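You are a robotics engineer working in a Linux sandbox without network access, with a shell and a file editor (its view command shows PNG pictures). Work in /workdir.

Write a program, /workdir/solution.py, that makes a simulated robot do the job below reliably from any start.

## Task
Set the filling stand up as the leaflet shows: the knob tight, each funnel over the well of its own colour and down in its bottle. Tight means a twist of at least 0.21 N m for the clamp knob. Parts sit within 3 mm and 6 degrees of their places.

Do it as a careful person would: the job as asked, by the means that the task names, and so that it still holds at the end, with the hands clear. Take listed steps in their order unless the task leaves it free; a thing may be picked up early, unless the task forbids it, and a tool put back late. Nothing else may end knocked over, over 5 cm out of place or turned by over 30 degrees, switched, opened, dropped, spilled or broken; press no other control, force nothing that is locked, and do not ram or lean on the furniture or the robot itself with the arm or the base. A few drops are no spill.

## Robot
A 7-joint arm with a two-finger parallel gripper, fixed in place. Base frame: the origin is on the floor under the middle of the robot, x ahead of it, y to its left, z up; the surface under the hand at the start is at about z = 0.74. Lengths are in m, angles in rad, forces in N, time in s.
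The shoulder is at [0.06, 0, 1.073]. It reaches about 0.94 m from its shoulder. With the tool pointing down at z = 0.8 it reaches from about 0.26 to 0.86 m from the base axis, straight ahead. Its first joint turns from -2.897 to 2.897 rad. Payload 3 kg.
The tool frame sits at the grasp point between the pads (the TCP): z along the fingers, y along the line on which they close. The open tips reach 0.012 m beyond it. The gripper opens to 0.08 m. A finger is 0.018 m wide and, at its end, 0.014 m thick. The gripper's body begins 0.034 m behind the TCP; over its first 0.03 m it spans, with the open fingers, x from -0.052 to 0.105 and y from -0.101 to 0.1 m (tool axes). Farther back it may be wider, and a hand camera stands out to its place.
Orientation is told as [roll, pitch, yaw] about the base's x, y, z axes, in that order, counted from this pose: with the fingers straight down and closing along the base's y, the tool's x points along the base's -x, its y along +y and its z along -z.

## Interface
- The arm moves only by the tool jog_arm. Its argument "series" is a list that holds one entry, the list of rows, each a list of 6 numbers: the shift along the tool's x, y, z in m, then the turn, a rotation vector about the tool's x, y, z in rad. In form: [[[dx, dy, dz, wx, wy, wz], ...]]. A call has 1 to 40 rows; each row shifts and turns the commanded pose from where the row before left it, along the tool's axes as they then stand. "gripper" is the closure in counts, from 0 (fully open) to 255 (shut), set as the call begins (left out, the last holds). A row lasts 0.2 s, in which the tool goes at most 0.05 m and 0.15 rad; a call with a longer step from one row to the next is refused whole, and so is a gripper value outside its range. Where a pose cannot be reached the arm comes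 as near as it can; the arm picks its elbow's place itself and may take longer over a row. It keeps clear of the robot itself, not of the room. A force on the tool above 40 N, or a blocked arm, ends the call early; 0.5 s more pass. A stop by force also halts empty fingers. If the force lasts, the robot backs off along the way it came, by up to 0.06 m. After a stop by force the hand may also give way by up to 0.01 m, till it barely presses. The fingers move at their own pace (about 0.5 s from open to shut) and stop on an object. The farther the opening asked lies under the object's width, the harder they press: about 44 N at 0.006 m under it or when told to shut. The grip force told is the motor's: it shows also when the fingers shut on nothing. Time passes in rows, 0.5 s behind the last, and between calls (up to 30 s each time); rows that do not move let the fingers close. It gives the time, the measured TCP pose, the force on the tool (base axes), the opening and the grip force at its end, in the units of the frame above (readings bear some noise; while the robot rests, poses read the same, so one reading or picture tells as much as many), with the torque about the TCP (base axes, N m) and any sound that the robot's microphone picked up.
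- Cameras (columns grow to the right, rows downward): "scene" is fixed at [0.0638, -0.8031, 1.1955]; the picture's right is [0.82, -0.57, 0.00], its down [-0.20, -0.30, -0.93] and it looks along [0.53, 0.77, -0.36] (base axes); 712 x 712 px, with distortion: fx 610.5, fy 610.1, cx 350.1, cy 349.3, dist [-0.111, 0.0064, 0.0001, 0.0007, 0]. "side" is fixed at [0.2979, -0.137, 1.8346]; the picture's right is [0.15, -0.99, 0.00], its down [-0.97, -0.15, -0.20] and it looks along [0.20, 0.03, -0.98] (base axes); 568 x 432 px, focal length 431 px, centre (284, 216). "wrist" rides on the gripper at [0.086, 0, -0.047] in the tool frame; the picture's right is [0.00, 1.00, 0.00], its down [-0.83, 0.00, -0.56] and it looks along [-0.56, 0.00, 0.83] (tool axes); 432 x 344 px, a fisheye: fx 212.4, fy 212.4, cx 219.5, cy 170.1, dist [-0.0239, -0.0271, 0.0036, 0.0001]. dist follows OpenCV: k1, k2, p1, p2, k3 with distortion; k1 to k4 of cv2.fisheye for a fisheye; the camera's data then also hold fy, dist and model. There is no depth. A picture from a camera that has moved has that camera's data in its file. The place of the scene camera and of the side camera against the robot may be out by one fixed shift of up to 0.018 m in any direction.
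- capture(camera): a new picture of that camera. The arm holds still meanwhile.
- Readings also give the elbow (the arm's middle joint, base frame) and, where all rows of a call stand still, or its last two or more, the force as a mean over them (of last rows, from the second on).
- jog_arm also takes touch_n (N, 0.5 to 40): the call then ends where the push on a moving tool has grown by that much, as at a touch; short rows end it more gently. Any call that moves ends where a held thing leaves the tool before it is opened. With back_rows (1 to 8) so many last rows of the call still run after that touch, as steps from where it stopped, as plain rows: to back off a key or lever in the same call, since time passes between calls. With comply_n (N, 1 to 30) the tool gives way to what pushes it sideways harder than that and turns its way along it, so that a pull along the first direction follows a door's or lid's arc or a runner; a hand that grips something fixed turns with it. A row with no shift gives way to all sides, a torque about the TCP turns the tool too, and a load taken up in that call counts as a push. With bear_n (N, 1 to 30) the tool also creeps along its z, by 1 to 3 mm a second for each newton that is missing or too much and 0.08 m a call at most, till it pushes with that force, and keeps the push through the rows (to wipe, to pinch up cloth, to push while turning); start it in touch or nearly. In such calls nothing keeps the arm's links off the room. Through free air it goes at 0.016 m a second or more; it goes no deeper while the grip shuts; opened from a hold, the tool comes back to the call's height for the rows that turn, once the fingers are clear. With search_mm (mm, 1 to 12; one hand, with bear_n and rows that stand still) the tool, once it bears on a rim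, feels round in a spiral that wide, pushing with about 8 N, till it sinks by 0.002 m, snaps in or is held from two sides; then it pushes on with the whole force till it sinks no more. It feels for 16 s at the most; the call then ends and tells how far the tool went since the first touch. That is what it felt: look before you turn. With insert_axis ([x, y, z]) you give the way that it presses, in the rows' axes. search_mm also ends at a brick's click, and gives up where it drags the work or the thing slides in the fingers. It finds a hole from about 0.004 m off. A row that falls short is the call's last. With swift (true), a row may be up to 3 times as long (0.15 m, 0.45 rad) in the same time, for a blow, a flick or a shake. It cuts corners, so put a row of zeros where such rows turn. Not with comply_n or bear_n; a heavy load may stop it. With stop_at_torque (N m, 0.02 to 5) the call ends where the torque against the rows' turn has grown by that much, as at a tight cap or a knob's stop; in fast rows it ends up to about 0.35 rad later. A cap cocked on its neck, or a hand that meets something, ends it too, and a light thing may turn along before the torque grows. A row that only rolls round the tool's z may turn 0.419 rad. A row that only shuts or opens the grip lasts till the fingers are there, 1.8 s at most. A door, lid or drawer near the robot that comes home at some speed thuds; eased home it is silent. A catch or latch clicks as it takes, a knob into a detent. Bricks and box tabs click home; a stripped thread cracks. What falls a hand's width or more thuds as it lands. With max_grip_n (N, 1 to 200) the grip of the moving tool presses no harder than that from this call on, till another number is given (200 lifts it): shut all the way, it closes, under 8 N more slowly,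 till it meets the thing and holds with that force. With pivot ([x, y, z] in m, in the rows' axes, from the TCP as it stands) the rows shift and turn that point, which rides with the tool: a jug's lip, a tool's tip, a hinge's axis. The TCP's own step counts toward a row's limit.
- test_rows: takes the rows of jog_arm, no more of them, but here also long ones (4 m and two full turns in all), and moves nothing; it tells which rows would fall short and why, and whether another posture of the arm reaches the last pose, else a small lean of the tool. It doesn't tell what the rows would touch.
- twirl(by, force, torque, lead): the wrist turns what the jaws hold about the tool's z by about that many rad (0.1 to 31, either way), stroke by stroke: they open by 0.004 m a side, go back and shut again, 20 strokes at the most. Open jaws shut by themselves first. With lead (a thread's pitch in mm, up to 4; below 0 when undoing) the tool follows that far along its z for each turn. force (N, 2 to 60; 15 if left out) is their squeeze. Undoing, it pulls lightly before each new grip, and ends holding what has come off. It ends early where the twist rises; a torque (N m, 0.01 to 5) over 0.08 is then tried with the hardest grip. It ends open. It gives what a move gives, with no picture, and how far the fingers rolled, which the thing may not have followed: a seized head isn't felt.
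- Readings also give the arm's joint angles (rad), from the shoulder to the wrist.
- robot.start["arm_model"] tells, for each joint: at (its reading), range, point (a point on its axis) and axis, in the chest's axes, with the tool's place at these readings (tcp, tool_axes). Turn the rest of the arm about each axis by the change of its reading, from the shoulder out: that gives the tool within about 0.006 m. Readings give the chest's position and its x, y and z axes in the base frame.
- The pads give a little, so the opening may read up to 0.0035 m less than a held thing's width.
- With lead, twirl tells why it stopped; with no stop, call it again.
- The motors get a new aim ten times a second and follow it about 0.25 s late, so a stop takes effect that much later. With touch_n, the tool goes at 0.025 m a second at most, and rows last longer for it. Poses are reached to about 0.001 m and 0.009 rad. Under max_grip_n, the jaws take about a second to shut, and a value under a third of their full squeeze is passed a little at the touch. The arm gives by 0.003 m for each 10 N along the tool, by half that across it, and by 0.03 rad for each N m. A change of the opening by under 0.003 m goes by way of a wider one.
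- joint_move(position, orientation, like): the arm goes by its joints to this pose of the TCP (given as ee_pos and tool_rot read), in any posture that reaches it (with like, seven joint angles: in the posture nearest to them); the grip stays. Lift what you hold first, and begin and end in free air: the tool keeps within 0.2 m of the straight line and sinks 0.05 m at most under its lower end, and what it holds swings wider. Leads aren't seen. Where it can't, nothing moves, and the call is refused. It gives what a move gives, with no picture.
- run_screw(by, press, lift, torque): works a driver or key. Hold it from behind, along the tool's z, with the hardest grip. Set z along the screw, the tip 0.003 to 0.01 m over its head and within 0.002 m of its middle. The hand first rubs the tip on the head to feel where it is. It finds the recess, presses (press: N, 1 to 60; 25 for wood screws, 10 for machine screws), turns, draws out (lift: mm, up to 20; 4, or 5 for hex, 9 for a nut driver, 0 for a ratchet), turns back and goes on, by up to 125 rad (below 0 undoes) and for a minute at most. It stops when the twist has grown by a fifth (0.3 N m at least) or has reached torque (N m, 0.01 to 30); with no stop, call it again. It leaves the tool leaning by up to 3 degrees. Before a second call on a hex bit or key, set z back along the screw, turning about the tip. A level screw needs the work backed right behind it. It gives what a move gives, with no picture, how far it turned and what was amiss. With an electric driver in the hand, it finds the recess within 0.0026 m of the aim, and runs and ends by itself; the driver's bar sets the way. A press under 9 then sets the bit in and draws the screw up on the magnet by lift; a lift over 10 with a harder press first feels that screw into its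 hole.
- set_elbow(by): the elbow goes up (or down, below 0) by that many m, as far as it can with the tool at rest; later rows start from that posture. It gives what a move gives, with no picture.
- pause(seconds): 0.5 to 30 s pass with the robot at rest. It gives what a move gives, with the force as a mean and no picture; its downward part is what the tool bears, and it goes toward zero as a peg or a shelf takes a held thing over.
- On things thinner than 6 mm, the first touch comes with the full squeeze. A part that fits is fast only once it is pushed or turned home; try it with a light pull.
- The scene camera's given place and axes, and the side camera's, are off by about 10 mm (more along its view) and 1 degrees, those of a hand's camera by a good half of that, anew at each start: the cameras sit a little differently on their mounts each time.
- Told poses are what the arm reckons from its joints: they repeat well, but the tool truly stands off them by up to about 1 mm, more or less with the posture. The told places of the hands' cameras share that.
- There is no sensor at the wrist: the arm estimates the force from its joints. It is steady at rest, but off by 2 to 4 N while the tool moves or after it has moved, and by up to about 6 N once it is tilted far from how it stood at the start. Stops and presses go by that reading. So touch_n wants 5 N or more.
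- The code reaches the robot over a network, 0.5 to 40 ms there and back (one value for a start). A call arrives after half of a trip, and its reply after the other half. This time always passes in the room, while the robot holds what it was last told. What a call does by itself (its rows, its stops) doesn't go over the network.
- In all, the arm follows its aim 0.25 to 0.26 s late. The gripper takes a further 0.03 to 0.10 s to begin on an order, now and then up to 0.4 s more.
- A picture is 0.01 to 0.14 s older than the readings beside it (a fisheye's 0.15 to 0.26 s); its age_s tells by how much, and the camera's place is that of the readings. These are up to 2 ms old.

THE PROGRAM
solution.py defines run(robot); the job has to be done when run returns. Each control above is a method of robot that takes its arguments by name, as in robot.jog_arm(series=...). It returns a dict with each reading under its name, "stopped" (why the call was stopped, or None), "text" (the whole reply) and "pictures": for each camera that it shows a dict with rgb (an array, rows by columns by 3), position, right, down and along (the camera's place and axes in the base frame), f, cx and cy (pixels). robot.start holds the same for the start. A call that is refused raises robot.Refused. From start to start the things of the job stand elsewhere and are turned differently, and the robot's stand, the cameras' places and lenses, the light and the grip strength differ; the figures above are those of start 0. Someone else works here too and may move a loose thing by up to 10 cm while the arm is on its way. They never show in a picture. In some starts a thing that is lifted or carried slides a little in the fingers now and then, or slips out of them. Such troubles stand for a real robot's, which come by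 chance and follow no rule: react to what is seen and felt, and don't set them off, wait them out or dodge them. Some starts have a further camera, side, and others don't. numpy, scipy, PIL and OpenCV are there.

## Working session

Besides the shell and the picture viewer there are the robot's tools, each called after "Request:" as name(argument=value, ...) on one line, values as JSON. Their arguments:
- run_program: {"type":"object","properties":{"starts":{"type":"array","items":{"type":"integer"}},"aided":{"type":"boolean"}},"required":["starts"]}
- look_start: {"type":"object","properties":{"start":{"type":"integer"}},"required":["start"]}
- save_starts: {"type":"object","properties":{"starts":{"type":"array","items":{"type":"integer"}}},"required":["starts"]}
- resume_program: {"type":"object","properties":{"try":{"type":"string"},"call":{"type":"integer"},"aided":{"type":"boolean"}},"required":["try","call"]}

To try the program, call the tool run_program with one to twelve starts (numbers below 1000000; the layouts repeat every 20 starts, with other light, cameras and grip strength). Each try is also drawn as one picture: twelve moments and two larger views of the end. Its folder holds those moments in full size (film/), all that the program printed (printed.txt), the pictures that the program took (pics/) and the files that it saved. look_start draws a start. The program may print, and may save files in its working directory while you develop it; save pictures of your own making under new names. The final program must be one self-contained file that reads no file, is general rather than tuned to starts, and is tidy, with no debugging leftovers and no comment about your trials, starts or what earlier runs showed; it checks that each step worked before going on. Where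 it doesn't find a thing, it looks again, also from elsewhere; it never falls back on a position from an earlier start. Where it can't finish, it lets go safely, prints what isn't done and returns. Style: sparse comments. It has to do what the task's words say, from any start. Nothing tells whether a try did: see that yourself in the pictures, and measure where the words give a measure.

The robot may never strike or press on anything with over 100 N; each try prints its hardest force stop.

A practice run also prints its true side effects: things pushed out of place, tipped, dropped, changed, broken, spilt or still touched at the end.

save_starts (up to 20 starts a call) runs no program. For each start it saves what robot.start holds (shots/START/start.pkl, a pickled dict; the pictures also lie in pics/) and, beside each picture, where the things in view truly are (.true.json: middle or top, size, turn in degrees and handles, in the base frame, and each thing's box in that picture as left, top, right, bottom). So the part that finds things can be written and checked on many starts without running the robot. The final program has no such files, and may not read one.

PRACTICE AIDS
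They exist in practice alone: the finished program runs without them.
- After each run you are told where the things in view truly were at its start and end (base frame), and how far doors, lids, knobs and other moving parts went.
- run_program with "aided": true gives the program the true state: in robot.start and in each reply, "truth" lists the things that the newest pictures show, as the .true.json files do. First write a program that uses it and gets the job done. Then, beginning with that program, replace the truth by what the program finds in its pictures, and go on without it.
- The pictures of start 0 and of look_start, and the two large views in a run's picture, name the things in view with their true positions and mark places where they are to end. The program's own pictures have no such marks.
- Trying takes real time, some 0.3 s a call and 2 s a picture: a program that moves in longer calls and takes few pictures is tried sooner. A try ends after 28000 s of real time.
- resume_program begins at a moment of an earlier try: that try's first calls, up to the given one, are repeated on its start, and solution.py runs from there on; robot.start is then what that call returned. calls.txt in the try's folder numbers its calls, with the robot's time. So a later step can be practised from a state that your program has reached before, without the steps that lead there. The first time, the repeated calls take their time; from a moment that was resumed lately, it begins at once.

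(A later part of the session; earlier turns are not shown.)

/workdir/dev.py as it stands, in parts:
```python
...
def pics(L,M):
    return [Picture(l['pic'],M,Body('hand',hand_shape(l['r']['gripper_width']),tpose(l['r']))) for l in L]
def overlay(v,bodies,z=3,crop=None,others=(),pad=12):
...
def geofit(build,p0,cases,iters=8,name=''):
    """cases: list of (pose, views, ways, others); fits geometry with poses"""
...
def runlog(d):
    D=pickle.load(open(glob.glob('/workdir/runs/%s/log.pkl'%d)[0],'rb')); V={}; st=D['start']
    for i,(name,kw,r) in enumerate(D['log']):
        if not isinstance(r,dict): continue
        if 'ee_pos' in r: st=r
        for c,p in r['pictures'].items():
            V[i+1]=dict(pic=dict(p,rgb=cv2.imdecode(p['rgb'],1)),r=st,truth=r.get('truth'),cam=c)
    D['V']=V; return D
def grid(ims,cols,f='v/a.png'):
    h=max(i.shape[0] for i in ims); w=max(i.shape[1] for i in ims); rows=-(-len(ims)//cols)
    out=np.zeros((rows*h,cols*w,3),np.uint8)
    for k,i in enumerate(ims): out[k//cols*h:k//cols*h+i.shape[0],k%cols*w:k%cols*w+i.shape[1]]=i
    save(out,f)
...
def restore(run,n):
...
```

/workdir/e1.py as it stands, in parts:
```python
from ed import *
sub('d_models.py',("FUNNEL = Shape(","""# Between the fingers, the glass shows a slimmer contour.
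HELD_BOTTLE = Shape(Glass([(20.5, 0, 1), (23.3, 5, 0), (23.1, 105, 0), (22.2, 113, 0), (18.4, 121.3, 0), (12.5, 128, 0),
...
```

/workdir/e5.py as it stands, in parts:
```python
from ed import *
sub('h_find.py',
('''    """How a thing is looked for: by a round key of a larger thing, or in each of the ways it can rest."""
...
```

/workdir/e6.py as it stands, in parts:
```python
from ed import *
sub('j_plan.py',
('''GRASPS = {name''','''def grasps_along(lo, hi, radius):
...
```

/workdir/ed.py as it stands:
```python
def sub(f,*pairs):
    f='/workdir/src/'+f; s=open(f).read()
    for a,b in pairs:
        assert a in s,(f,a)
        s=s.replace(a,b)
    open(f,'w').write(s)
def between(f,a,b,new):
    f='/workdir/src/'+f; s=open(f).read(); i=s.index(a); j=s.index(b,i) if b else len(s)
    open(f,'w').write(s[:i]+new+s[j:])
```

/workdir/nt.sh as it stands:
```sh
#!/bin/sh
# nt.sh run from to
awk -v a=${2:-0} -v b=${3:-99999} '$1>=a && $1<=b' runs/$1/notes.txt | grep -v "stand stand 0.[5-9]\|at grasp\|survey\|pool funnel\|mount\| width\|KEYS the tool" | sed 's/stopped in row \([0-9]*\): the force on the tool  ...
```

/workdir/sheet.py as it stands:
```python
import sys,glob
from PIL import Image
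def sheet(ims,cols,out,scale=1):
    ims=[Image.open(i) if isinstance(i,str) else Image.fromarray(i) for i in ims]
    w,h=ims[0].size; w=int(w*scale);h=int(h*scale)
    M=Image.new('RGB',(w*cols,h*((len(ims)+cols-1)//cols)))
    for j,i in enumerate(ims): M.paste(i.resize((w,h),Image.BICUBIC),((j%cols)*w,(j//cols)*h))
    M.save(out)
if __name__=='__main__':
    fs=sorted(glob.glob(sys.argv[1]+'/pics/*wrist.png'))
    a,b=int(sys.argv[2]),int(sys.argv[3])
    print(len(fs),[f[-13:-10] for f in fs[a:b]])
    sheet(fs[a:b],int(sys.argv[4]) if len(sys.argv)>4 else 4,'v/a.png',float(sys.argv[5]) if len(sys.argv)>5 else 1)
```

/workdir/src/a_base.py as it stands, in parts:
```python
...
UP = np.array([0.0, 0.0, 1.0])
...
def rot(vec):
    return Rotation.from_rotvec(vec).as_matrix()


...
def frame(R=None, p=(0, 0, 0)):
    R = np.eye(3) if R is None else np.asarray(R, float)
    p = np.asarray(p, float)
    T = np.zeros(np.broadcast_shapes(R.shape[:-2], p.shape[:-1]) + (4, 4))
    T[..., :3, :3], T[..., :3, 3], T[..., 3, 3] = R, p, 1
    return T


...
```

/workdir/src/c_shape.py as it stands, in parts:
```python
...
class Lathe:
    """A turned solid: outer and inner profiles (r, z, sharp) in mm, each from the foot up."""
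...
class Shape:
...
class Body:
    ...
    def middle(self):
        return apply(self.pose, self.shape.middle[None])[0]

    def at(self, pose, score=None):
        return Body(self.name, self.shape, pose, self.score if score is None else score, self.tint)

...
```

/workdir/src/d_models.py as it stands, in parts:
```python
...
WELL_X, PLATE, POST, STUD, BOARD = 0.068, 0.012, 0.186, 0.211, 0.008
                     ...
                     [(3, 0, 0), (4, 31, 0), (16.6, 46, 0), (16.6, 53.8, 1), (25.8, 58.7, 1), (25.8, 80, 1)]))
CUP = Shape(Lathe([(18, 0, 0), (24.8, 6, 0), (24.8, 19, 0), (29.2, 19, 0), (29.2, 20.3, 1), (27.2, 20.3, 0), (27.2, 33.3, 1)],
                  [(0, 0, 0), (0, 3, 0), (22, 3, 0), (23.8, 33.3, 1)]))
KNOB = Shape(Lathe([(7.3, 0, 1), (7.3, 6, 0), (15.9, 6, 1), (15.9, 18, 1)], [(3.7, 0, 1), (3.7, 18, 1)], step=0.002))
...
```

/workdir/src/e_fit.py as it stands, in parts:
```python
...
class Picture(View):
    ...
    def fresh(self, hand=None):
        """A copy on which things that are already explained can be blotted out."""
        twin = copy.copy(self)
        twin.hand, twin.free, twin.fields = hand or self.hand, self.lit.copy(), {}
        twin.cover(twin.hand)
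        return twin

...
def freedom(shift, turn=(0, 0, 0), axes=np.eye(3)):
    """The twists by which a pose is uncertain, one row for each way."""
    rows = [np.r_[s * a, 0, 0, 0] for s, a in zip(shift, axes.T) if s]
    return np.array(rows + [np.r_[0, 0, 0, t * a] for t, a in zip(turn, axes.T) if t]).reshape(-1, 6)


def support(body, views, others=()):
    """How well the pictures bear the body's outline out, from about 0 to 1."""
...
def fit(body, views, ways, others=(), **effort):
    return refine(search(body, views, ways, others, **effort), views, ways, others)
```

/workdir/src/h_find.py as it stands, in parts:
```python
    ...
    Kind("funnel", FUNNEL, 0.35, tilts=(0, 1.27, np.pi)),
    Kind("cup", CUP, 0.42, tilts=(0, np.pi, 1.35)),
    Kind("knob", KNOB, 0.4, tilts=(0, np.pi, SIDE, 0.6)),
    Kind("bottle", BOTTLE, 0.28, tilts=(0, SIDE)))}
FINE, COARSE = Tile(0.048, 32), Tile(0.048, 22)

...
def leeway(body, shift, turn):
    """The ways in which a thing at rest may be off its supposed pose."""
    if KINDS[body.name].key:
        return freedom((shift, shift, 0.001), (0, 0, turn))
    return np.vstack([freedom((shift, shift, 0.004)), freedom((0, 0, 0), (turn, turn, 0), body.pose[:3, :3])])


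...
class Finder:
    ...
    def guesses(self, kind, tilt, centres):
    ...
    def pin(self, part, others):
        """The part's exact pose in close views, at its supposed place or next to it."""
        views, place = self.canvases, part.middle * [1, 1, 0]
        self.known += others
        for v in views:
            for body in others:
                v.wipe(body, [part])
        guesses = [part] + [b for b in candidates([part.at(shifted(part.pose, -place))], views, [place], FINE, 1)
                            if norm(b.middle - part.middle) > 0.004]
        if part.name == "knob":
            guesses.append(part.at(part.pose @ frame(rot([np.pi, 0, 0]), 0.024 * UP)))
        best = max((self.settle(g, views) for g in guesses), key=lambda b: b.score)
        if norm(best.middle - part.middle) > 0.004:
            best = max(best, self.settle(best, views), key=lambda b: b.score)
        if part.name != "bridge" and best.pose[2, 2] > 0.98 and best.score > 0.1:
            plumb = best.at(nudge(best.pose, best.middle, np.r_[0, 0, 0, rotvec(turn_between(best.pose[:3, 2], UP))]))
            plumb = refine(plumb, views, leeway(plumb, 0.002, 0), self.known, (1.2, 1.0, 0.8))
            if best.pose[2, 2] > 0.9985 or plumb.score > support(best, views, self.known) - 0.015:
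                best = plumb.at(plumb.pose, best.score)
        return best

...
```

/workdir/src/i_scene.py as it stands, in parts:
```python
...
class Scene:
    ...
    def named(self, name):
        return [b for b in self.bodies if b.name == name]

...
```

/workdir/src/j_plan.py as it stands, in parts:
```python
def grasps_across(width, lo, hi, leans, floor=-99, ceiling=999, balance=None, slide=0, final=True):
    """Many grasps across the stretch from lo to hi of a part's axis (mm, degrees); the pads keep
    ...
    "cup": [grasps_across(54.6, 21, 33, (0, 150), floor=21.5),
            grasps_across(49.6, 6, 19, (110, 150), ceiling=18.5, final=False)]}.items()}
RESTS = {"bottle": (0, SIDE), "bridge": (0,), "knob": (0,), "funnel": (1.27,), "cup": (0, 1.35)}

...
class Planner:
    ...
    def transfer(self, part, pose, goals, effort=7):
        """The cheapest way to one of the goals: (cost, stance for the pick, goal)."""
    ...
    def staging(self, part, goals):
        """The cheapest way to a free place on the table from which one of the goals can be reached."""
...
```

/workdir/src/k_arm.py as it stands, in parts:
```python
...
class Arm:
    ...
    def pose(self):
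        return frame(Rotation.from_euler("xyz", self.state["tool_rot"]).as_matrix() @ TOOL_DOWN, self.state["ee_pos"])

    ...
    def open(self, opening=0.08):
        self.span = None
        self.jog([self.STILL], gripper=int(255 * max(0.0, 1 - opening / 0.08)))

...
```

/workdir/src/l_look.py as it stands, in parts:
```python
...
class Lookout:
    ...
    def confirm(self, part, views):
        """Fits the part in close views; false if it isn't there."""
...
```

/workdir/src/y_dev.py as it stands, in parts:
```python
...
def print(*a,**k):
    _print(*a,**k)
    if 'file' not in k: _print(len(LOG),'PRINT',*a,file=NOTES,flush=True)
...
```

View /workdir/v/a.png

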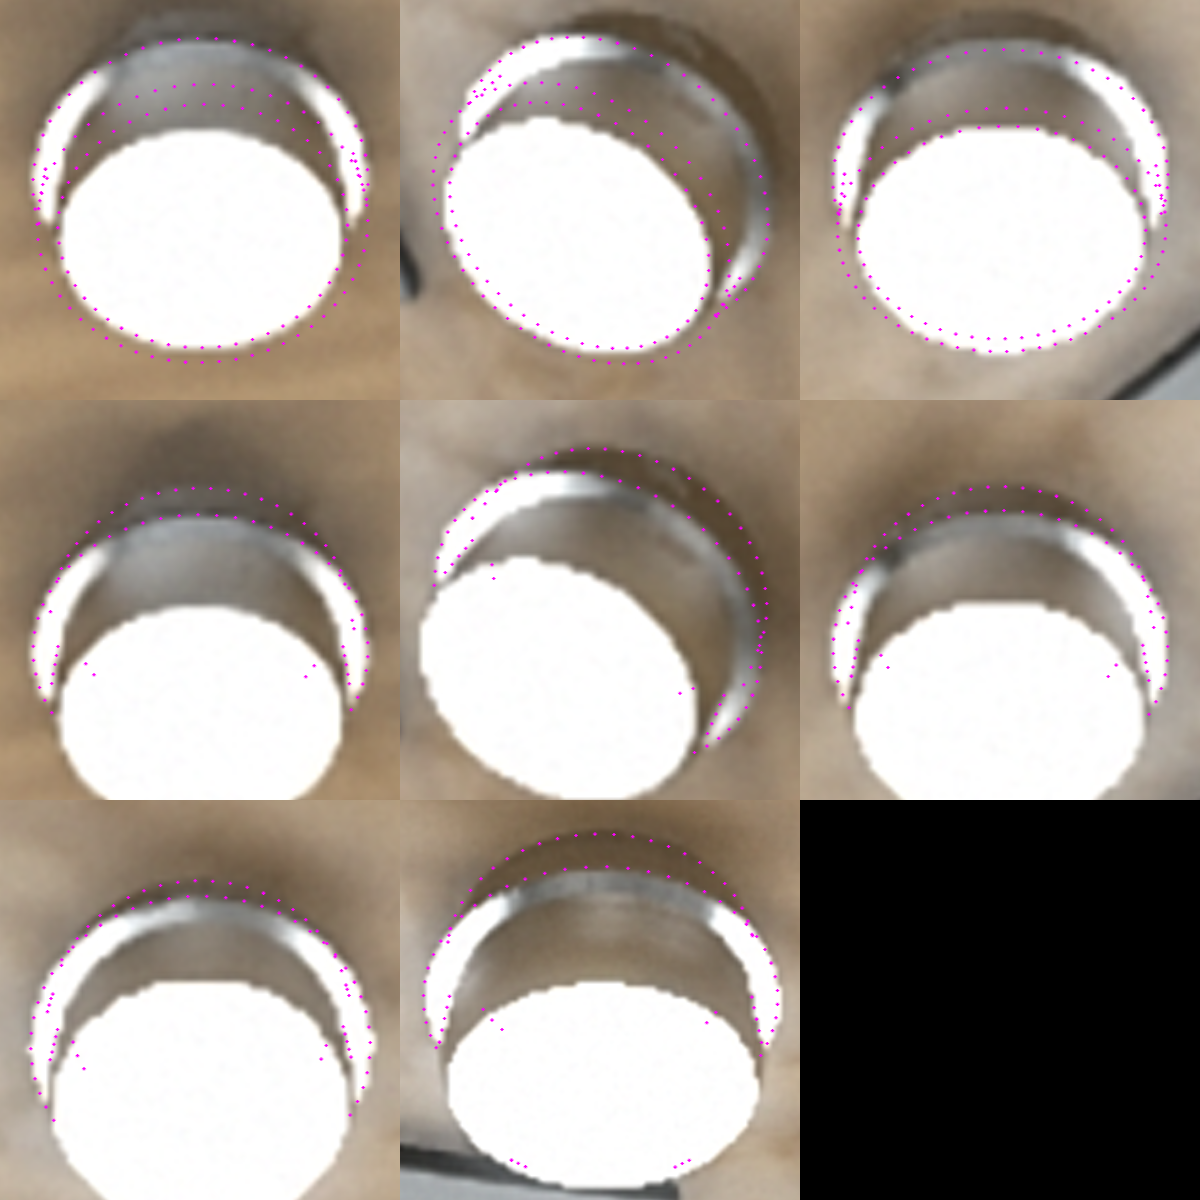

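```bash
cd /workdir && export OMP_NUM_THREADS=1 OPENBLAS_NUM_THREADS=1 && cat > t58.py <<'E'
from dev import *
run='026_start82'; D=runlog(run); V=D['V']; job=restore(run,644)
cup=[b for b in job.scene.named('cup') if abs(b.middle[0]-0.578)<0.02][0]
def build(r0=24.8,z0=0,r1=24.8,zf=19,rf=29.2,rt=27.2):
    return Shape(Lathe([(r0, z0, 1), (r1, zf, 1), (rf, zf, 1), (rf, 20.3, 0), (rt, 20.3, 0), (rt, 33.3, 1)],
                  [(0, z0, 0), (0, 3, 0), (22, 3, 0), (23.8, 33.3, 1)]))
vs=[v.fresh() for v in pics([V[k] for k in (646,649,653,657,660)],job.arm.mount)]
T=frame(rot([np.pi,0,0]),[0.5779,0.2389,0.74+0.0333+0.001])
cases=[(T,vs,freedom((0.002,0.002,0.001)),[])]
sh,poses=geofit(build,dict(r0=24.5,z0=0,r1=24.8,zf=19,rf=29.2),cases)
b=Body('cup',sh,poses[0]); print(support(b,vs),b.middle)
ims=[overlay(v,[b],crop=400) for v in vs]
for k in sorted(V):
    if 1180<k<1208 and len(ims)<12: ims.append(cv2.resize(V[k]['pic']['rgb'],(400,318)))
grid(ims,4)
E
python3 t58.py
```

```text
 r0=23.21(0.03) z0=1.39(0.12) r1=24.82(0.04) zf=18.88(0.13) rf=29.23(0.03)
    [-0.1224  0.0232  0.2302] 0.0
0.76616971243588 [0.5778 0.2389 0.7572]
```

View /workdir/v/a.png

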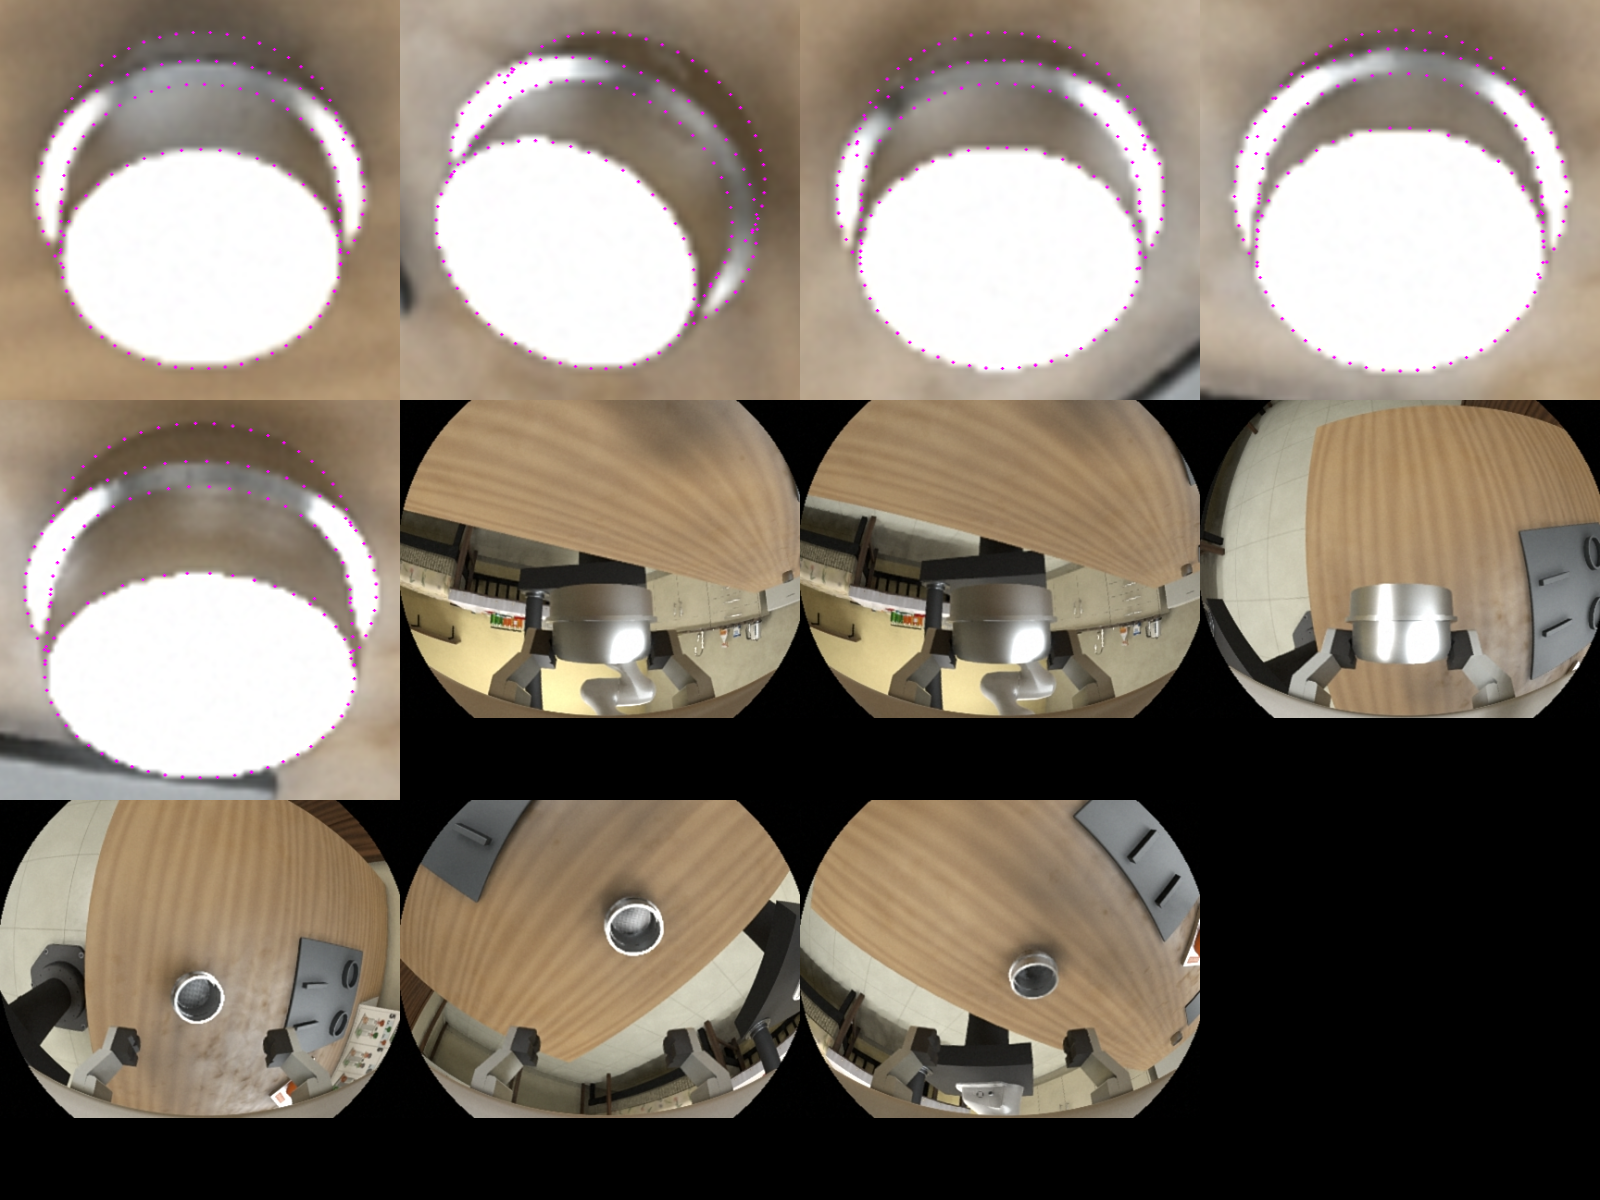

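```bash
cd /workdir && ls runs/*/state_*.pkl runs/*/mount.npy 2>/dev/null | tr '\n' ' '; cat src/y_dev.py; du -sh runs; df -h . | tail -1
```

```text
runs/014_start5/mount.npy runs/014_start6/mount.npy runs/022_start30/state_65.pkl runs/022_start33/state_65.pkl runs/022_start34/state_63.pkl runs/022_start35/state_65.pkl runs/022_start36/state_65.pkl runs/022_start37/state_64.pkl runs/022_start44/state_66.pkl runs/022_start48/state_66.pkl runs/023_start38/state_64.pkl runs/023_start39/state_103.pkl runs/023_start39/state_511.pkl runs/023_start40/state_66.pkl runs/023_start41/state_65.pkl runs/023_start42/state_64.pkl runs/023_start43/state_66.pkl runs/023_start45/state_66.pkl runs/023_start46/state_63.pkl runs/023_start47/state_66.pkl runs/023_start49/state_65.pkl runs/023_start49/state_83.pkl runs/023_start51/state_64.pkl runs/023_start52/state_419.pkl runs/023_start52/state_63.pkl runs/024_start55/state_604.pkl runs/024_start59/state_400.pkl runs/025_start71/state_236.pkl runs/025_start71/state_649.pkl runs/026_start82/state_644.pkl 

import pickle, time, traceback, resource
LOG=[]; TRUTH={}; CUR=[]; NOTES=open('notes.txt','w')
def _fmt(x):
    if isinstance(x,Body):
        s='%s %.2f'%(x.name,x.score)
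        T=[t for t in CUR+list(TRUTH.values()) if x.name.split()[-1] in t['name'].split()[-1]]
        tilt=np.degrees(np.arccos(np.clip(x.pose[2,2],-1,1)))
        mid=x.middle if x.name!='stand' else x.pose[:3,3]+0.1055*UP
        if T:
            t=min(T,key=lambda t:norm(np.array(t['centre'])-mid))
            s+=' err%s t%.1f/%d'%(np.round((mid-t['centre'])*1000,1).tolist(),tilt,t['tilt'])
            if x.name in('stand','bridge'): s+=' y%.1f'%wrap(np.degrees(np.arctan2(x.pose[1,0],x.pose[0,0]))-t['yaw'],180)
        else: s+=' at%s t%.1f'%(np.round(mid,3).tolist(),tilt)
        return s+';'
    if isinstance(x,(float,np.floating)): return '%.4g'%x
    if isinstance(x,tuple): return '(%.1fmm %.1fdeg)'%(x[0]*1000,np.degrees(x[1]))
    if isinstance(x,np.ndarray): return str(np.round(x,2).tolist())
    return str(x)[:70]
def note(*a): print('%d'%len(LOG),*map(_fmt,a),file=NOTES,flush=True)
class Spy:
    def __init__(s,robot): s.robot=robot; s.start=robot.start; s.Refused=robot.Refused; s.see(robot.start)
    def see(s,r):
        if r.get('truth') and r.get('pictures'):
            CUR[:]=r['truth']
            for t in r['truth']:
                same=[k for k in TRUTH if k[0]==t['name'] and norm(np.array(TRUTH[k]['centre'])-t['centre'])<0.03]
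                TRUTH[same[0] if same else (t['name'],len(TRUTH))]=t
    def __getattr__(s,name):
        def call(**kw):
            try: r=getattr(s.robot,name)(**kw)
            except s.Refused as e: LOG.append((name,kw,str(e))); raise
            s.see(r); k={a:b for a,b in r.items() if a!='pictures'}
            k['pictures']={c:dict(p,rgb=cv2.imencode('.png',np.asarray(p['rgb']))[1]) for c,p in (r.get('pictures') or {}).items()}
            LOG.append((name,kw,k))
            new=[a for a in r if a not in KEYS and not a.startswith(('joints allow','stopped in','taken'))]
            if new: note('KEYS',*[f'{a}={r[a]}' for a in new])
            return r
        return call
KEYS={'t','ee_pos','tool_rot','wrist_force','torque','gripper_width','finger_force','joint angles','elbow','mean force','stopped','text','pictures','truth','chest position','chest axes','fingers rolled','strokes','stops so far'}
JOBS=[]; _init=Job.__init__
def _i(s,r): JOBS.append(s); _init(s,r)
Job.__init__=_i
_run=run; _print=print
def print(*a,**k):
    _print(*a,**k)
    if 'file' not in k: _print(len(LOG),'PRINT',*a,file=NOTES,flush=True)
def run(robot):
    try: _run(Spy(robot))
    except Exception: print(traceback.format_exc()[-900:])
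    finally:
        print('cpu %.0f calls %d t %.0f'%(time.process_time(),len(LOG),max([l[2].get('t',0) for l in LOG if isinstance(l[2],dict)]+[0])))
        if type(robot).__name__!='R': pickle.dump(dict(start=robot.start,log=LOG,mount=JOBS[0].arm.mount),open('log.pkl','wb'))
4.6G	runs
/dev/vda        252G  6.6G   75G   9% /
```

```bash
cd /workdir && export OMP_NUM_THREADS=1 OPENBLAS_NUM_THREADS=1 && cat > t59.py <<'E'
from dev import *
import re
def build(r0=23,z1=2.5,sh0=1,sh1=1,sh2=1):
    return Shape(Lathe([(r0, 0, sh0), (24.8,z1,0), (24.8, 17.8, sh1), (29.2, 17.8, sh2), (29.2, 20.3, 1), (27.2, 20.3, 0), (27.2, 33.3, 1)],
                  [(0, 0, 0), (0, 3, 0), (22, 3, 0), (23.8, 33.3, 1)]))
MODELS=dict(old=CUP,a=build(),b=build(sh1=0,sh2=0),c=build(sh1=1,sh2=0))
if __name__=='__main__':
  R={k:[] for k in MODELS}
  for run in sorted(glob.glob('runs/02[56]_start*'))[::int(sys.argv[1])]:
    run=os.path.basename(run); D=runlog(run); V=D['V']
    for line in open(f'runs/{run}/notes.txt'):
        m=re.match(r'(\d+) confirm cup (\S+) at\[(.*?)\] t(\S+);',line)
        if not m or float(m[2])<0.4: continue
        n=int(m[1]); p=np.array(eval('['+m[3]+']')); ks=[k for k in sorted(V) if k<=n][-3:]
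        if run=='026_start82' and 700<n<1200: continue
        vs=[v.fresh() for v in pics([V[k] for k in ks],D['mount'])]; out=[]
        for name,sh in MODELS.items():
            up=Body('cup',sh,frame(None,p-sh.middle)); fl=Body('cup',sh,frame(rot([np.pi,0,0]),p+sh.middle))
            up,fl=(fit(b,vs,leeway(b,0.003,0.15),tries=200,rounds=4) for b in (up,fl))
            out.append('%s %.2f/%.2f dz%5.1f t%4.1f'%(name,up.score,fl.score,(up.middle-p)[2]*1000,np.degrees(np.arccos(up.pose[2,2]))))
            R[name].append((up.score,fl.score,p[2]>0.9))
        print(run[4:],n,p[2],*out,sep=' | ')
  for k,r in R.items():
    r=np.array(r); print(k,[ (r[r[:,2]==s,:2].mean(0),(r[r[:,2]==s,0]-r[r[:,2]==s,1]).min()) for s in (0,1)])
E
python3 t59.py 1 | awk 'NR%3==0 || /array/ || /start82/'
```

```text
start66 | 537 | 0.961 | old 0.78/0.64 dz -0.1 t 0.5 | a 0.77/0.60 dz  0.0 t 0.7 | b 0.77/0.60 dz -0.1 t 0.5 | c 0.77/0.58 dz -0.1 t 0.5
start67 | 521 | 0.756 | old 0.84/0.68 dz  0.3 t 0.4 | a 0.83/0.70 dz  0.4 t 0.3 | b 0.84/0.71 dz  0.3 t 0.3 | c 0.84/0.68 dz  0.3 t 0.3
start67 | 617 | 0.756 | old 0.82/0.65 dz  0.5 t 0.3 | a 0.80/0.63 dz  0.5 t 0.3 | b 0.80/0.66 dz  0.5 t 0.3 | c 0.80/0.60 dz  0.5 t 0.3
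start68 | 498 | 0.961 | old 0.82/0.67 dz  0.4 t 0.5 | a 0.80/0.67 dz  0.5 t 0.5 | b 0.81/0.68 dz  0.4 t 0.5 | c 0.81/0.65 dz  0.4 t 0.5
start69 | 455 | 0.765 | old 0.83/0.71 dz -0.3 t 0.1 | a 0.83/0.67 dz -0.2 t 0.1 | b 0.83/0.68 dz -0.2 t 0.1 | c 0.83/0.63 dz -0.2 t 0.1
start69 | 530 | 0.756 | old 0.85/0.67 dz  0.4 t 0.1 | a 0.82/0.68 dz  0.4 t 0.1 | b 0.83/0.69 dz  0.4 t 0.1 | c 0.83/0.66 dz  0.4 t 0.1
start70 | 510 | 0.961 | old 0.75/0.64 dz -0.1 t 0.4 | a 0.73/0.63 dz  0.2 t 0.6 | b 0.74/0.63 dz -0.0 t 0.5 | c 0.74/0.62 dz -0.0 t 0.5
start71 | 582 | 0.757 | old 0.78/0.59 dz -0.5 t 0.1 | a 0.76/0.61 dz -0.4 t 0.2 | b 0.77/0.64 dz -0.5 t 0.1 | c 0.77/0.59 dz -0.5 t 0.1
start71 | 788 | 0.77 | old 0.07/0.12 dz -3.3 t13.5 | a 0.08/0.06 dz -2.6 t15.4 | b 0.07/0.08 dz -4.6 t10.6 | c 0.07/0.07 dz -4.6 t10.6
start72 | 641 | 0.756 | old 0.77/0.63 dz  0.2 t 0.1 | a 0.77/0.61 dz  0.2 t 0.2 | b 0.77/0.62 dz  0.2 t 0.1 | c 0.77/0.59 dz  0.2 t 0.1
start73 | 632 | 0.959 | old 0.79/0.62 dz -0.2 t 2.0 | a 0.75/0.60 dz  0.8 t 0.9 | b 0.77/0.61 dz -0.2 t 2.2 | c 0.77/0.60 dz -0.2 t 2.2
start74 | 462 | 0.763 | old 0.85/0.76 dz -0.2 t20.3 | a 0.85/0.75 dz -0.0 t20.6 | b 0.85/0.75 dz -0.2 t20.2 | c 0.85/0.73 dz -0.2 t20.2
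start74 | 551 | 0.961 | old 0.78/0.65 dz -0.3 t 0.4 | a 0.75/0.64 dz -0.0 t 0.2 | b 0.77/0.68 dz -0.3 t 0.1 | c 0.77/0.63 dz -0.3 t 0.1
start75 | 510 | 0.765 | old 0.81/0.61 dz -0.3 t 0.3 | a 0.79/0.59 dz -0.1 t 0.4 | b 0.80/0.62 dz -0.2 t 0.4 | c 0.80/0.57 dz -0.2 t 0.4
start76 | 483 | 0.756 | old 0.82/0.71 dz  0.1 t 0.3 | a 0.82/0.70 dz  0.1 t 0.3 | b 0.83/0.72 dz  0.1 t 0.4 | c 0.83/0.68 dz  0.1 t 0.4
start76 | 569 | 0.961 | old 0.78/0.61 dz  0.1 t 0.5 | a 0.76/0.61 dz  0.3 t 0.4 | b 0.77/0.61 dz  0.1 t 0.5 | c 0.77/0.58 dz  0.1 t 0.5
start82 | 601 | 0.757 | old 0.80/0.64 dz -0.5 t 0.5 | a 0.79/0.60 dz -0.4 t 0.5 | b 0.79/0.60 dz -0.5 t 0.4 | c 0.79/0.57 dz -0.5 t 0.4
start82 | 653 | 0.752 | old 0.63/0.64 dz  2.0 t 5.5 | a 0.68/0.78 dz  1.3 t 2.0 | b 0.63/0.80 dz  1.8 t 5.4 | c 0.63/0.77 dz  1.8 t 5.4
start82 | 1230 | 0.757 | old 0.83/0.64 dz -0.5 t 0.6 | a 0.80/0.65 dz -0.5 t 0.5 | b 0.82/0.66 dz -0.5 t 0.5 | c 0.82/0.62 dz -0.5 t 0.5
start82 | 1270 | 0.961 | old 0.79/0.60 dz  0.5 t 0.5 | a 0.76/0.57 dz  0.6 t 0.5 | b 0.77/0.60 dz  0.5 t 0.5 | c 0.77/0.57 dz  0.5 t 0.5
start82 | 1283 | 0.756 | old 0.81/0.67 dz  0.5 t 0.4 | a 0.80/0.62 dz  0.6 t 0.4 | b 0.81/0.63 dz  0.5 t 0.5 | c 0.81/0.60 dz  0.5 t 0.5
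start82 | 1323 | 0.962 | old 0.75/0.60 dz -0.2 t 0.5 | a 0.73/0.60 dz -0.0 t 0.6 | b 0.73/0.61 dz -0.2 t 0.6 | c 0.73/0.58 dz -0.2 t 0.6
start94 | 517 | 0.764 | old 0.83/0.67 dz -0.2 t 0.8 | a 0.81/0.65 dz  0.0 t 0.9 | b 0.82/0.63 dz -0.1 t 0.8 | c 0.82/0.63 dz -0.1 t 0.8
old [(array([0.7863, 0.6453]), np.float64(-0.05378333966213292)), (array([0.7716, 0.6221]), np.float64(0.09174951373675166))]
a [(array([0.7768, 0.6388]), np.float64(-0.09789168515070668)), (array([0.7508, 0.6087]), np.float64(0.09407195297871507))]
b [(array([0.7797, 0.6497]), np.float64(-0.1614607879002975)), (array([0.7616, 0.627 ]), np.float64(0.07121588555880543))]
c [(array([0.7797, 0.6183]), np.float64(-0.13419194280447233)), (array([0.7616, 0.5979]), np.float64(0.10406855473905097))]
```

```bash
cd /workdir && export OMP_NUM_THREADS=1 OPENBLAS_NUM_THREADS=1 && cat > e7.py <<'E'
from ed import *
sub('d_models.py',("""CUP = Shape(Lathe([(18, 0, 0), (24.8, 6, 0), (24.8, 19, 0), (29.2, 19, 0), (29.2, 20.3, 1), (27.2, 20.3, 0), (27.2, 33.3, 1)],
""","""CUP = Shape(Lathe([(23, 0, 1), (24.8, 2.5, 0), (24.8, 17.8, 1), (29.2, 17.8, 0), (29.2, 20.3, 1), (27.2, 20.3, 0),
                   (27.2, 33.3, 1)],
"""))
sub('h_find.py',("""        if part.name == "knob":
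            guesses.append(part.at(part.pose @ frame(rot([np.pi, 0, 0]), 0.024 * UP)))
""","""        if part.name in OVERTURNED:
            guesses.append(part.at(part.pose @ frame(rot([np.pi, 0, 0]), OVERTURNED[part.name] * UP)))
"""),("""FINE, COARSE =""","""# Parts that look much the same upside down, and the height at which their foot then is.
OVERTURNED = {"knob": 0.024, "cup": 0.036}
FINE, COARSE ="""),("tilts=(0, np.pi, 1.35)","tilts=(0, np.pi, 1.3)"))
sub('j_plan.py',("grasps_across(49.6, 6, 19, (110, 150), ceiling=18.5, final=False)","grasps_across(49.6, 3, 17, (110, 150), ceiling=17.3, final=False)"),('"cup": (0, 1.35)','"cup": (0, 1.3)'))
E
python3 e7.py; cat > t60.py <<'E'
from dev import *
run='026_start82'; D=runlog(run); V=D['V']; job=restore(run,644)
def note(*a): print(*[(x.name,round(x.score,2),x.middle,round(x.pose[2,2],3)) if isinstance(x,Body) else x for x in a])
cup=[b for b in job.scene.named('cup') if abs(b.middle[0]-0.578)<0.02][0]
T=cup.pose.copy()
for ks,p in (((646,649,653),None),((719,722,726),(0.135,0.545)),((790,793,797),(0.136,0.544)),((931,934,938),(0.135,0.545))):
    ks=[k for k in sorted(V) if k<=ks[-1]][-3:]
    cup.pose=T if p is None else frame(None,(*p,0.739))
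    print(job.confirm(cup,pics([V[k] for k in ks],job.arm.mount)))
t=time.time()
cost,stance,goal=job.planner.transfer(cup,cup.pose,[job.goal(cup,frame(None,(-WELL_X,0,0.2052)))]); print(cost,time.time()-t)
cost,stance,goal=job.planner.staging(cup,[job.goal(cup,frame(None,(-WELL_X,0,0.2052)))]); print(cost,stance.grasp,goal.pose,time.time()-t)
E
python3 t60.py; cat runs/026_start94/printed.txt; grep " stand stand" runs/026_start94/notes.txt runs/026_start82/notes.txt | awk '{print $4,$(NF-1),$NF}' | tr '\n' ' ' | cut -c1-2500;  ./nt.sh 026_start94 | grep -A12 "confirm funnel" | grep -v approach | head -40
```

```text
True
True
True
True
inf 0.003247976303100586
2.7925708813754104 [[ 0.792   0.3027 -0.5303  0.0018]
 [-0.2515  0.9531  0.1684 -0.0006]
 [ 0.5563  0.      0.8309  0.0008]
 [ 0.      0.      0.      1.    ]] [[ 0.1494 -0.797  -0.5852  0.1448]
 [-0.1972 -0.6039  0.7723  0.5315]
 [-0.9689  0.     -0.2474  0.7766]
 [ 0.      0.      0.      1.    ]] 12.109335899353027
cpu 68 calls 553 t 983
0.74 (0.1mm 0.0deg) 0.72 (0.6mm 0.1deg) 0.70 (0.3mm 0.1deg) 0.71 (0.5mm 0.0deg) 0.73 (0.8mm 0.1deg) 0.66 (0.8mm 0.5deg) 0.64 (0.9mm 0.4deg) 0.62 (0.3mm 0.1deg) 0.69 (0.4mm 0.1deg) 0.62 (0.3mm 0.1deg) 0.68 (1.0mm 0.4deg) 0.61 (1.0mm 0.4deg) 0.75 (1.9mm 0.6deg) 0.65 (0.6mm 0.0deg) 0.64 (0.1mm 0.0deg) 0.71 (0.5mm 0.1deg) 0.72 (0.2mm 0.0deg) 0.60 (0.3mm 0.1deg) 0.62 (0.2mm 0.5deg) 0.61 (0.4mm 0.1deg) 0.66 (0.7mm 0.5deg) 0.64 (0.5mm 0.2deg) 0.64 (0.4mm 0.0deg) 0.70 (0.5mm 0.2deg) 0.69 (0.8mm 0.1deg) 0.68 (0.3mm 0.1deg) 0.67 (0.9mm 0.0deg) 0.57 (0.7mm 0.2deg) 0.62 (0.4mm 0.2deg) 0.61 (0.2mm 0.0deg) 0.66 (0.6mm 0.0deg) 0.76 (0.4mm 0.0deg) 0.78 (0.9mm 0.1deg) 0.79 (0.1mm 0.0deg) 0.73 (1.4mm 0.1deg) 0.72 (1.1mm 0.0deg) 0.71 (1.0mm 0.1deg) 0.58 (1.0mm 0.1deg) 0.61 (1.0mm 0.0deg) 0.68 (2.5mm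 0.1deg) 0.70 (0.4mm 0.2deg) 0.72 (0.3mm 0.1deg) 0.74 (0.3mm 0.0deg) 0.77 (0.7mm 0.4deg) 0.72 (1.1mm 0.3deg) 0.66 (1.0mm 0.3deg) 0.67 (0.7mm 0.1deg) 0.73 (0.8mm 0.1deg) 0.73 (0.1mm 0.2deg) 0.68 (1.1mm 0.3deg) 0.74 (0.2mm 0.1deg) 0.73 (1.5mm 0.1deg) 0.75 (0.8mm 0.0deg) 0.73 (0.6mm 0.0deg) 0.72 (0.6mm 0.1deg) 0.68 (0.6mm 0.2deg) 0.70 (1.5mm 0.0deg) 0.70 (0.2mm 0.1deg) 0.68 (0.6mm 0.4deg) 0.70 (1.8mm 0.6deg) 0.71 (0.1mm 0.1deg) 0.69 (0.3mm 0.0deg) 0.68 (0.4mm 0.1deg) 0.67 (1.3mm 0.3deg) 0.66 (0.3mm 0.1deg) 0.61 (0.6mm 0.7deg) 0.61 (0.2mm 0.0deg) 0.63 (0.5mm 0.1deg) 0.63 (0.4mm 0.0deg) 0.66 (0.3mm 0.1deg) 0.61 (0.2mm 0.1deg) 0.66 (0.6mm 0.0deg) 0.64 (0.5mm 0.0deg) 0.64 (0.1mm 0.0deg) 0.62 (0.3mm 0.1deg) 0.68 (0.8mm 0.1deg) 0.68 (0.2mm 0.0deg) 0.71 (0.3mm 0.0deg) 0.67 (0.2mm 0.1deg) 0.64 (0.8mm 0.0deg) 0.63 (0.5mm 0.0deg) 0.66 (0.6mm 0.0deg) 0.63 (0.4mm 0.3deg) 0.64 (0.4mm 0.0deg) 0.62 (0.1mm 0.0deg) 0.65 (0.2mm 0.1deg) 0.70 (0.3mm 0.0deg) 0.69 (1.1mm 0.3deg) 0.71 (0.4mm 0.1deg) 0.71 (1.3mm 0.3deg) 0.69 (0.8mm 0.2deg) 0.69 (0.0mm 0.0deg) 0.72 (0.7mm 0.2deg) 
326 confirm funnel 0.63 at[0.818 0.131 0.762] t75.1; (1.6mm 1.6deg)
326 plan 1.946 None 14.94 [-32.5 -0.02 67.0]
344 held funnel 0.5398 0.5677 0.02787 [-1.63 -0.42 1.18] (2.1mm 1.0deg)
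348 held funnel 0.6766 0.729 0.05237 [-1.23 -0.63 0.6] (1.5mm 0.5deg)
352 held funnel 0.6994 0.7559 0.04738 [-1.25 -0.65 0.62] (1.5mm 0.8deg)
354 put down funnel 0.63 at[0.499 -0.17 0.762] t72.9; touch 19
366 confirm funnel 0.68 at[0.495 -0.182 0.759] t67.3; (15.1mm 5.6deg)
366 plan 0.6419 0.0995 37.27 [0.0 0.0 63.4]
382 held funnel 0.6344 0.6436 0.00913 [-0.12 -0.52 -0.05] (0.6mm 0.2deg)
386 held funnel 0.5245 0.58 0.05555 [-1.18 -0.86 -0.22] (2.5mm 1.8deg)
390 held funnel 0.568 0.6058 0.03387 [-0.51 -0.69 -0.12] (1.3mm 0.9deg)
393 held funnel 0.5586 0.5978 0.03928 [-1.04 -0.83 -0.15] (2.2mm 1.6deg)
394 over funnel 0.68 at[0.674 0.229 0.987] t0.3; [0.17 0.66 64.18]
395 down 0.00878 [-0.6 3.0 2.1] touch 31
396 search -0.00012 stopped in row 3: it sank and bears again or is held from two sides; 
408 confirm funnel 0.76 at[0.674 0.227 0.922] t0.0; (1.2mm 0.0deg)
408 sits funnel [-0.07 -0.45 -0.81] 3.722e-06
419 confirm funnel 0.80 at[0.906 -0.009 0.78] t0.0; (1.3mm 0.3deg)
419 plan 0.4554 0.0995 23.7 [-0.52 0.18 66.28]
434 held funnel 0.6283 0.6381 0.009804 [-1.61 -0.29 0.31] (1.8mm 0.2deg)
440 held funnel 0.5433 0.5487 0.005373 [-2.04 -0.55 0.49] (2.4mm 0.3deg)
443 held funnel 0.564 0.5627 -0.00125 [-2.11 -0.49 0.5] (2.4mm 0.4deg)
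444 over funnel 0.80 at[0.564 0.307 0.987] t0.4; [0.18 -0.25 64.28]
445 down 0.000279 [4.9 0.4 1.7] touch 36
456 confirm funnel 0.74 at[0.563 0.308 0.922] t0.0; (1.1mm 0.0deg)
456 sits funnel [-0.6 0.41 -0.59] 3.912e-06
468 confirm cup 0.79 at[0.85 -0.116 0.762] t19.9; (2.5mm 9.3deg)
468 plan 0.5369 0.066 17.71 [0.99 -0.55 35.8]
484 held cup 0.6093 0.6361 0.02679 [-1.12 -0.43 0.41] (1.1mm 0.6deg)
489 held cup 0.5528 0.5674 0.01465 [-0.76 -0.29 0.12] (0.7mm 0.5deg)
492 held cup 0.5541 0.5794 0.0253 [-0.89 -0.54 0.23] (1.0mm 0.5deg)
493 over cup 0.79 at[0.565 0.307 0.992] t0.3; [0.87 -0.17 30.97]
494 down -0.000725 [3.5 1.2 1.4] touch 21
506 confirm cup 0.74 at[0.564 0.307 0.961] t0.0; (0.7mm 0.0deg)
506 sits cup [0.53 0.69 -0.87] 4.183e-06
```

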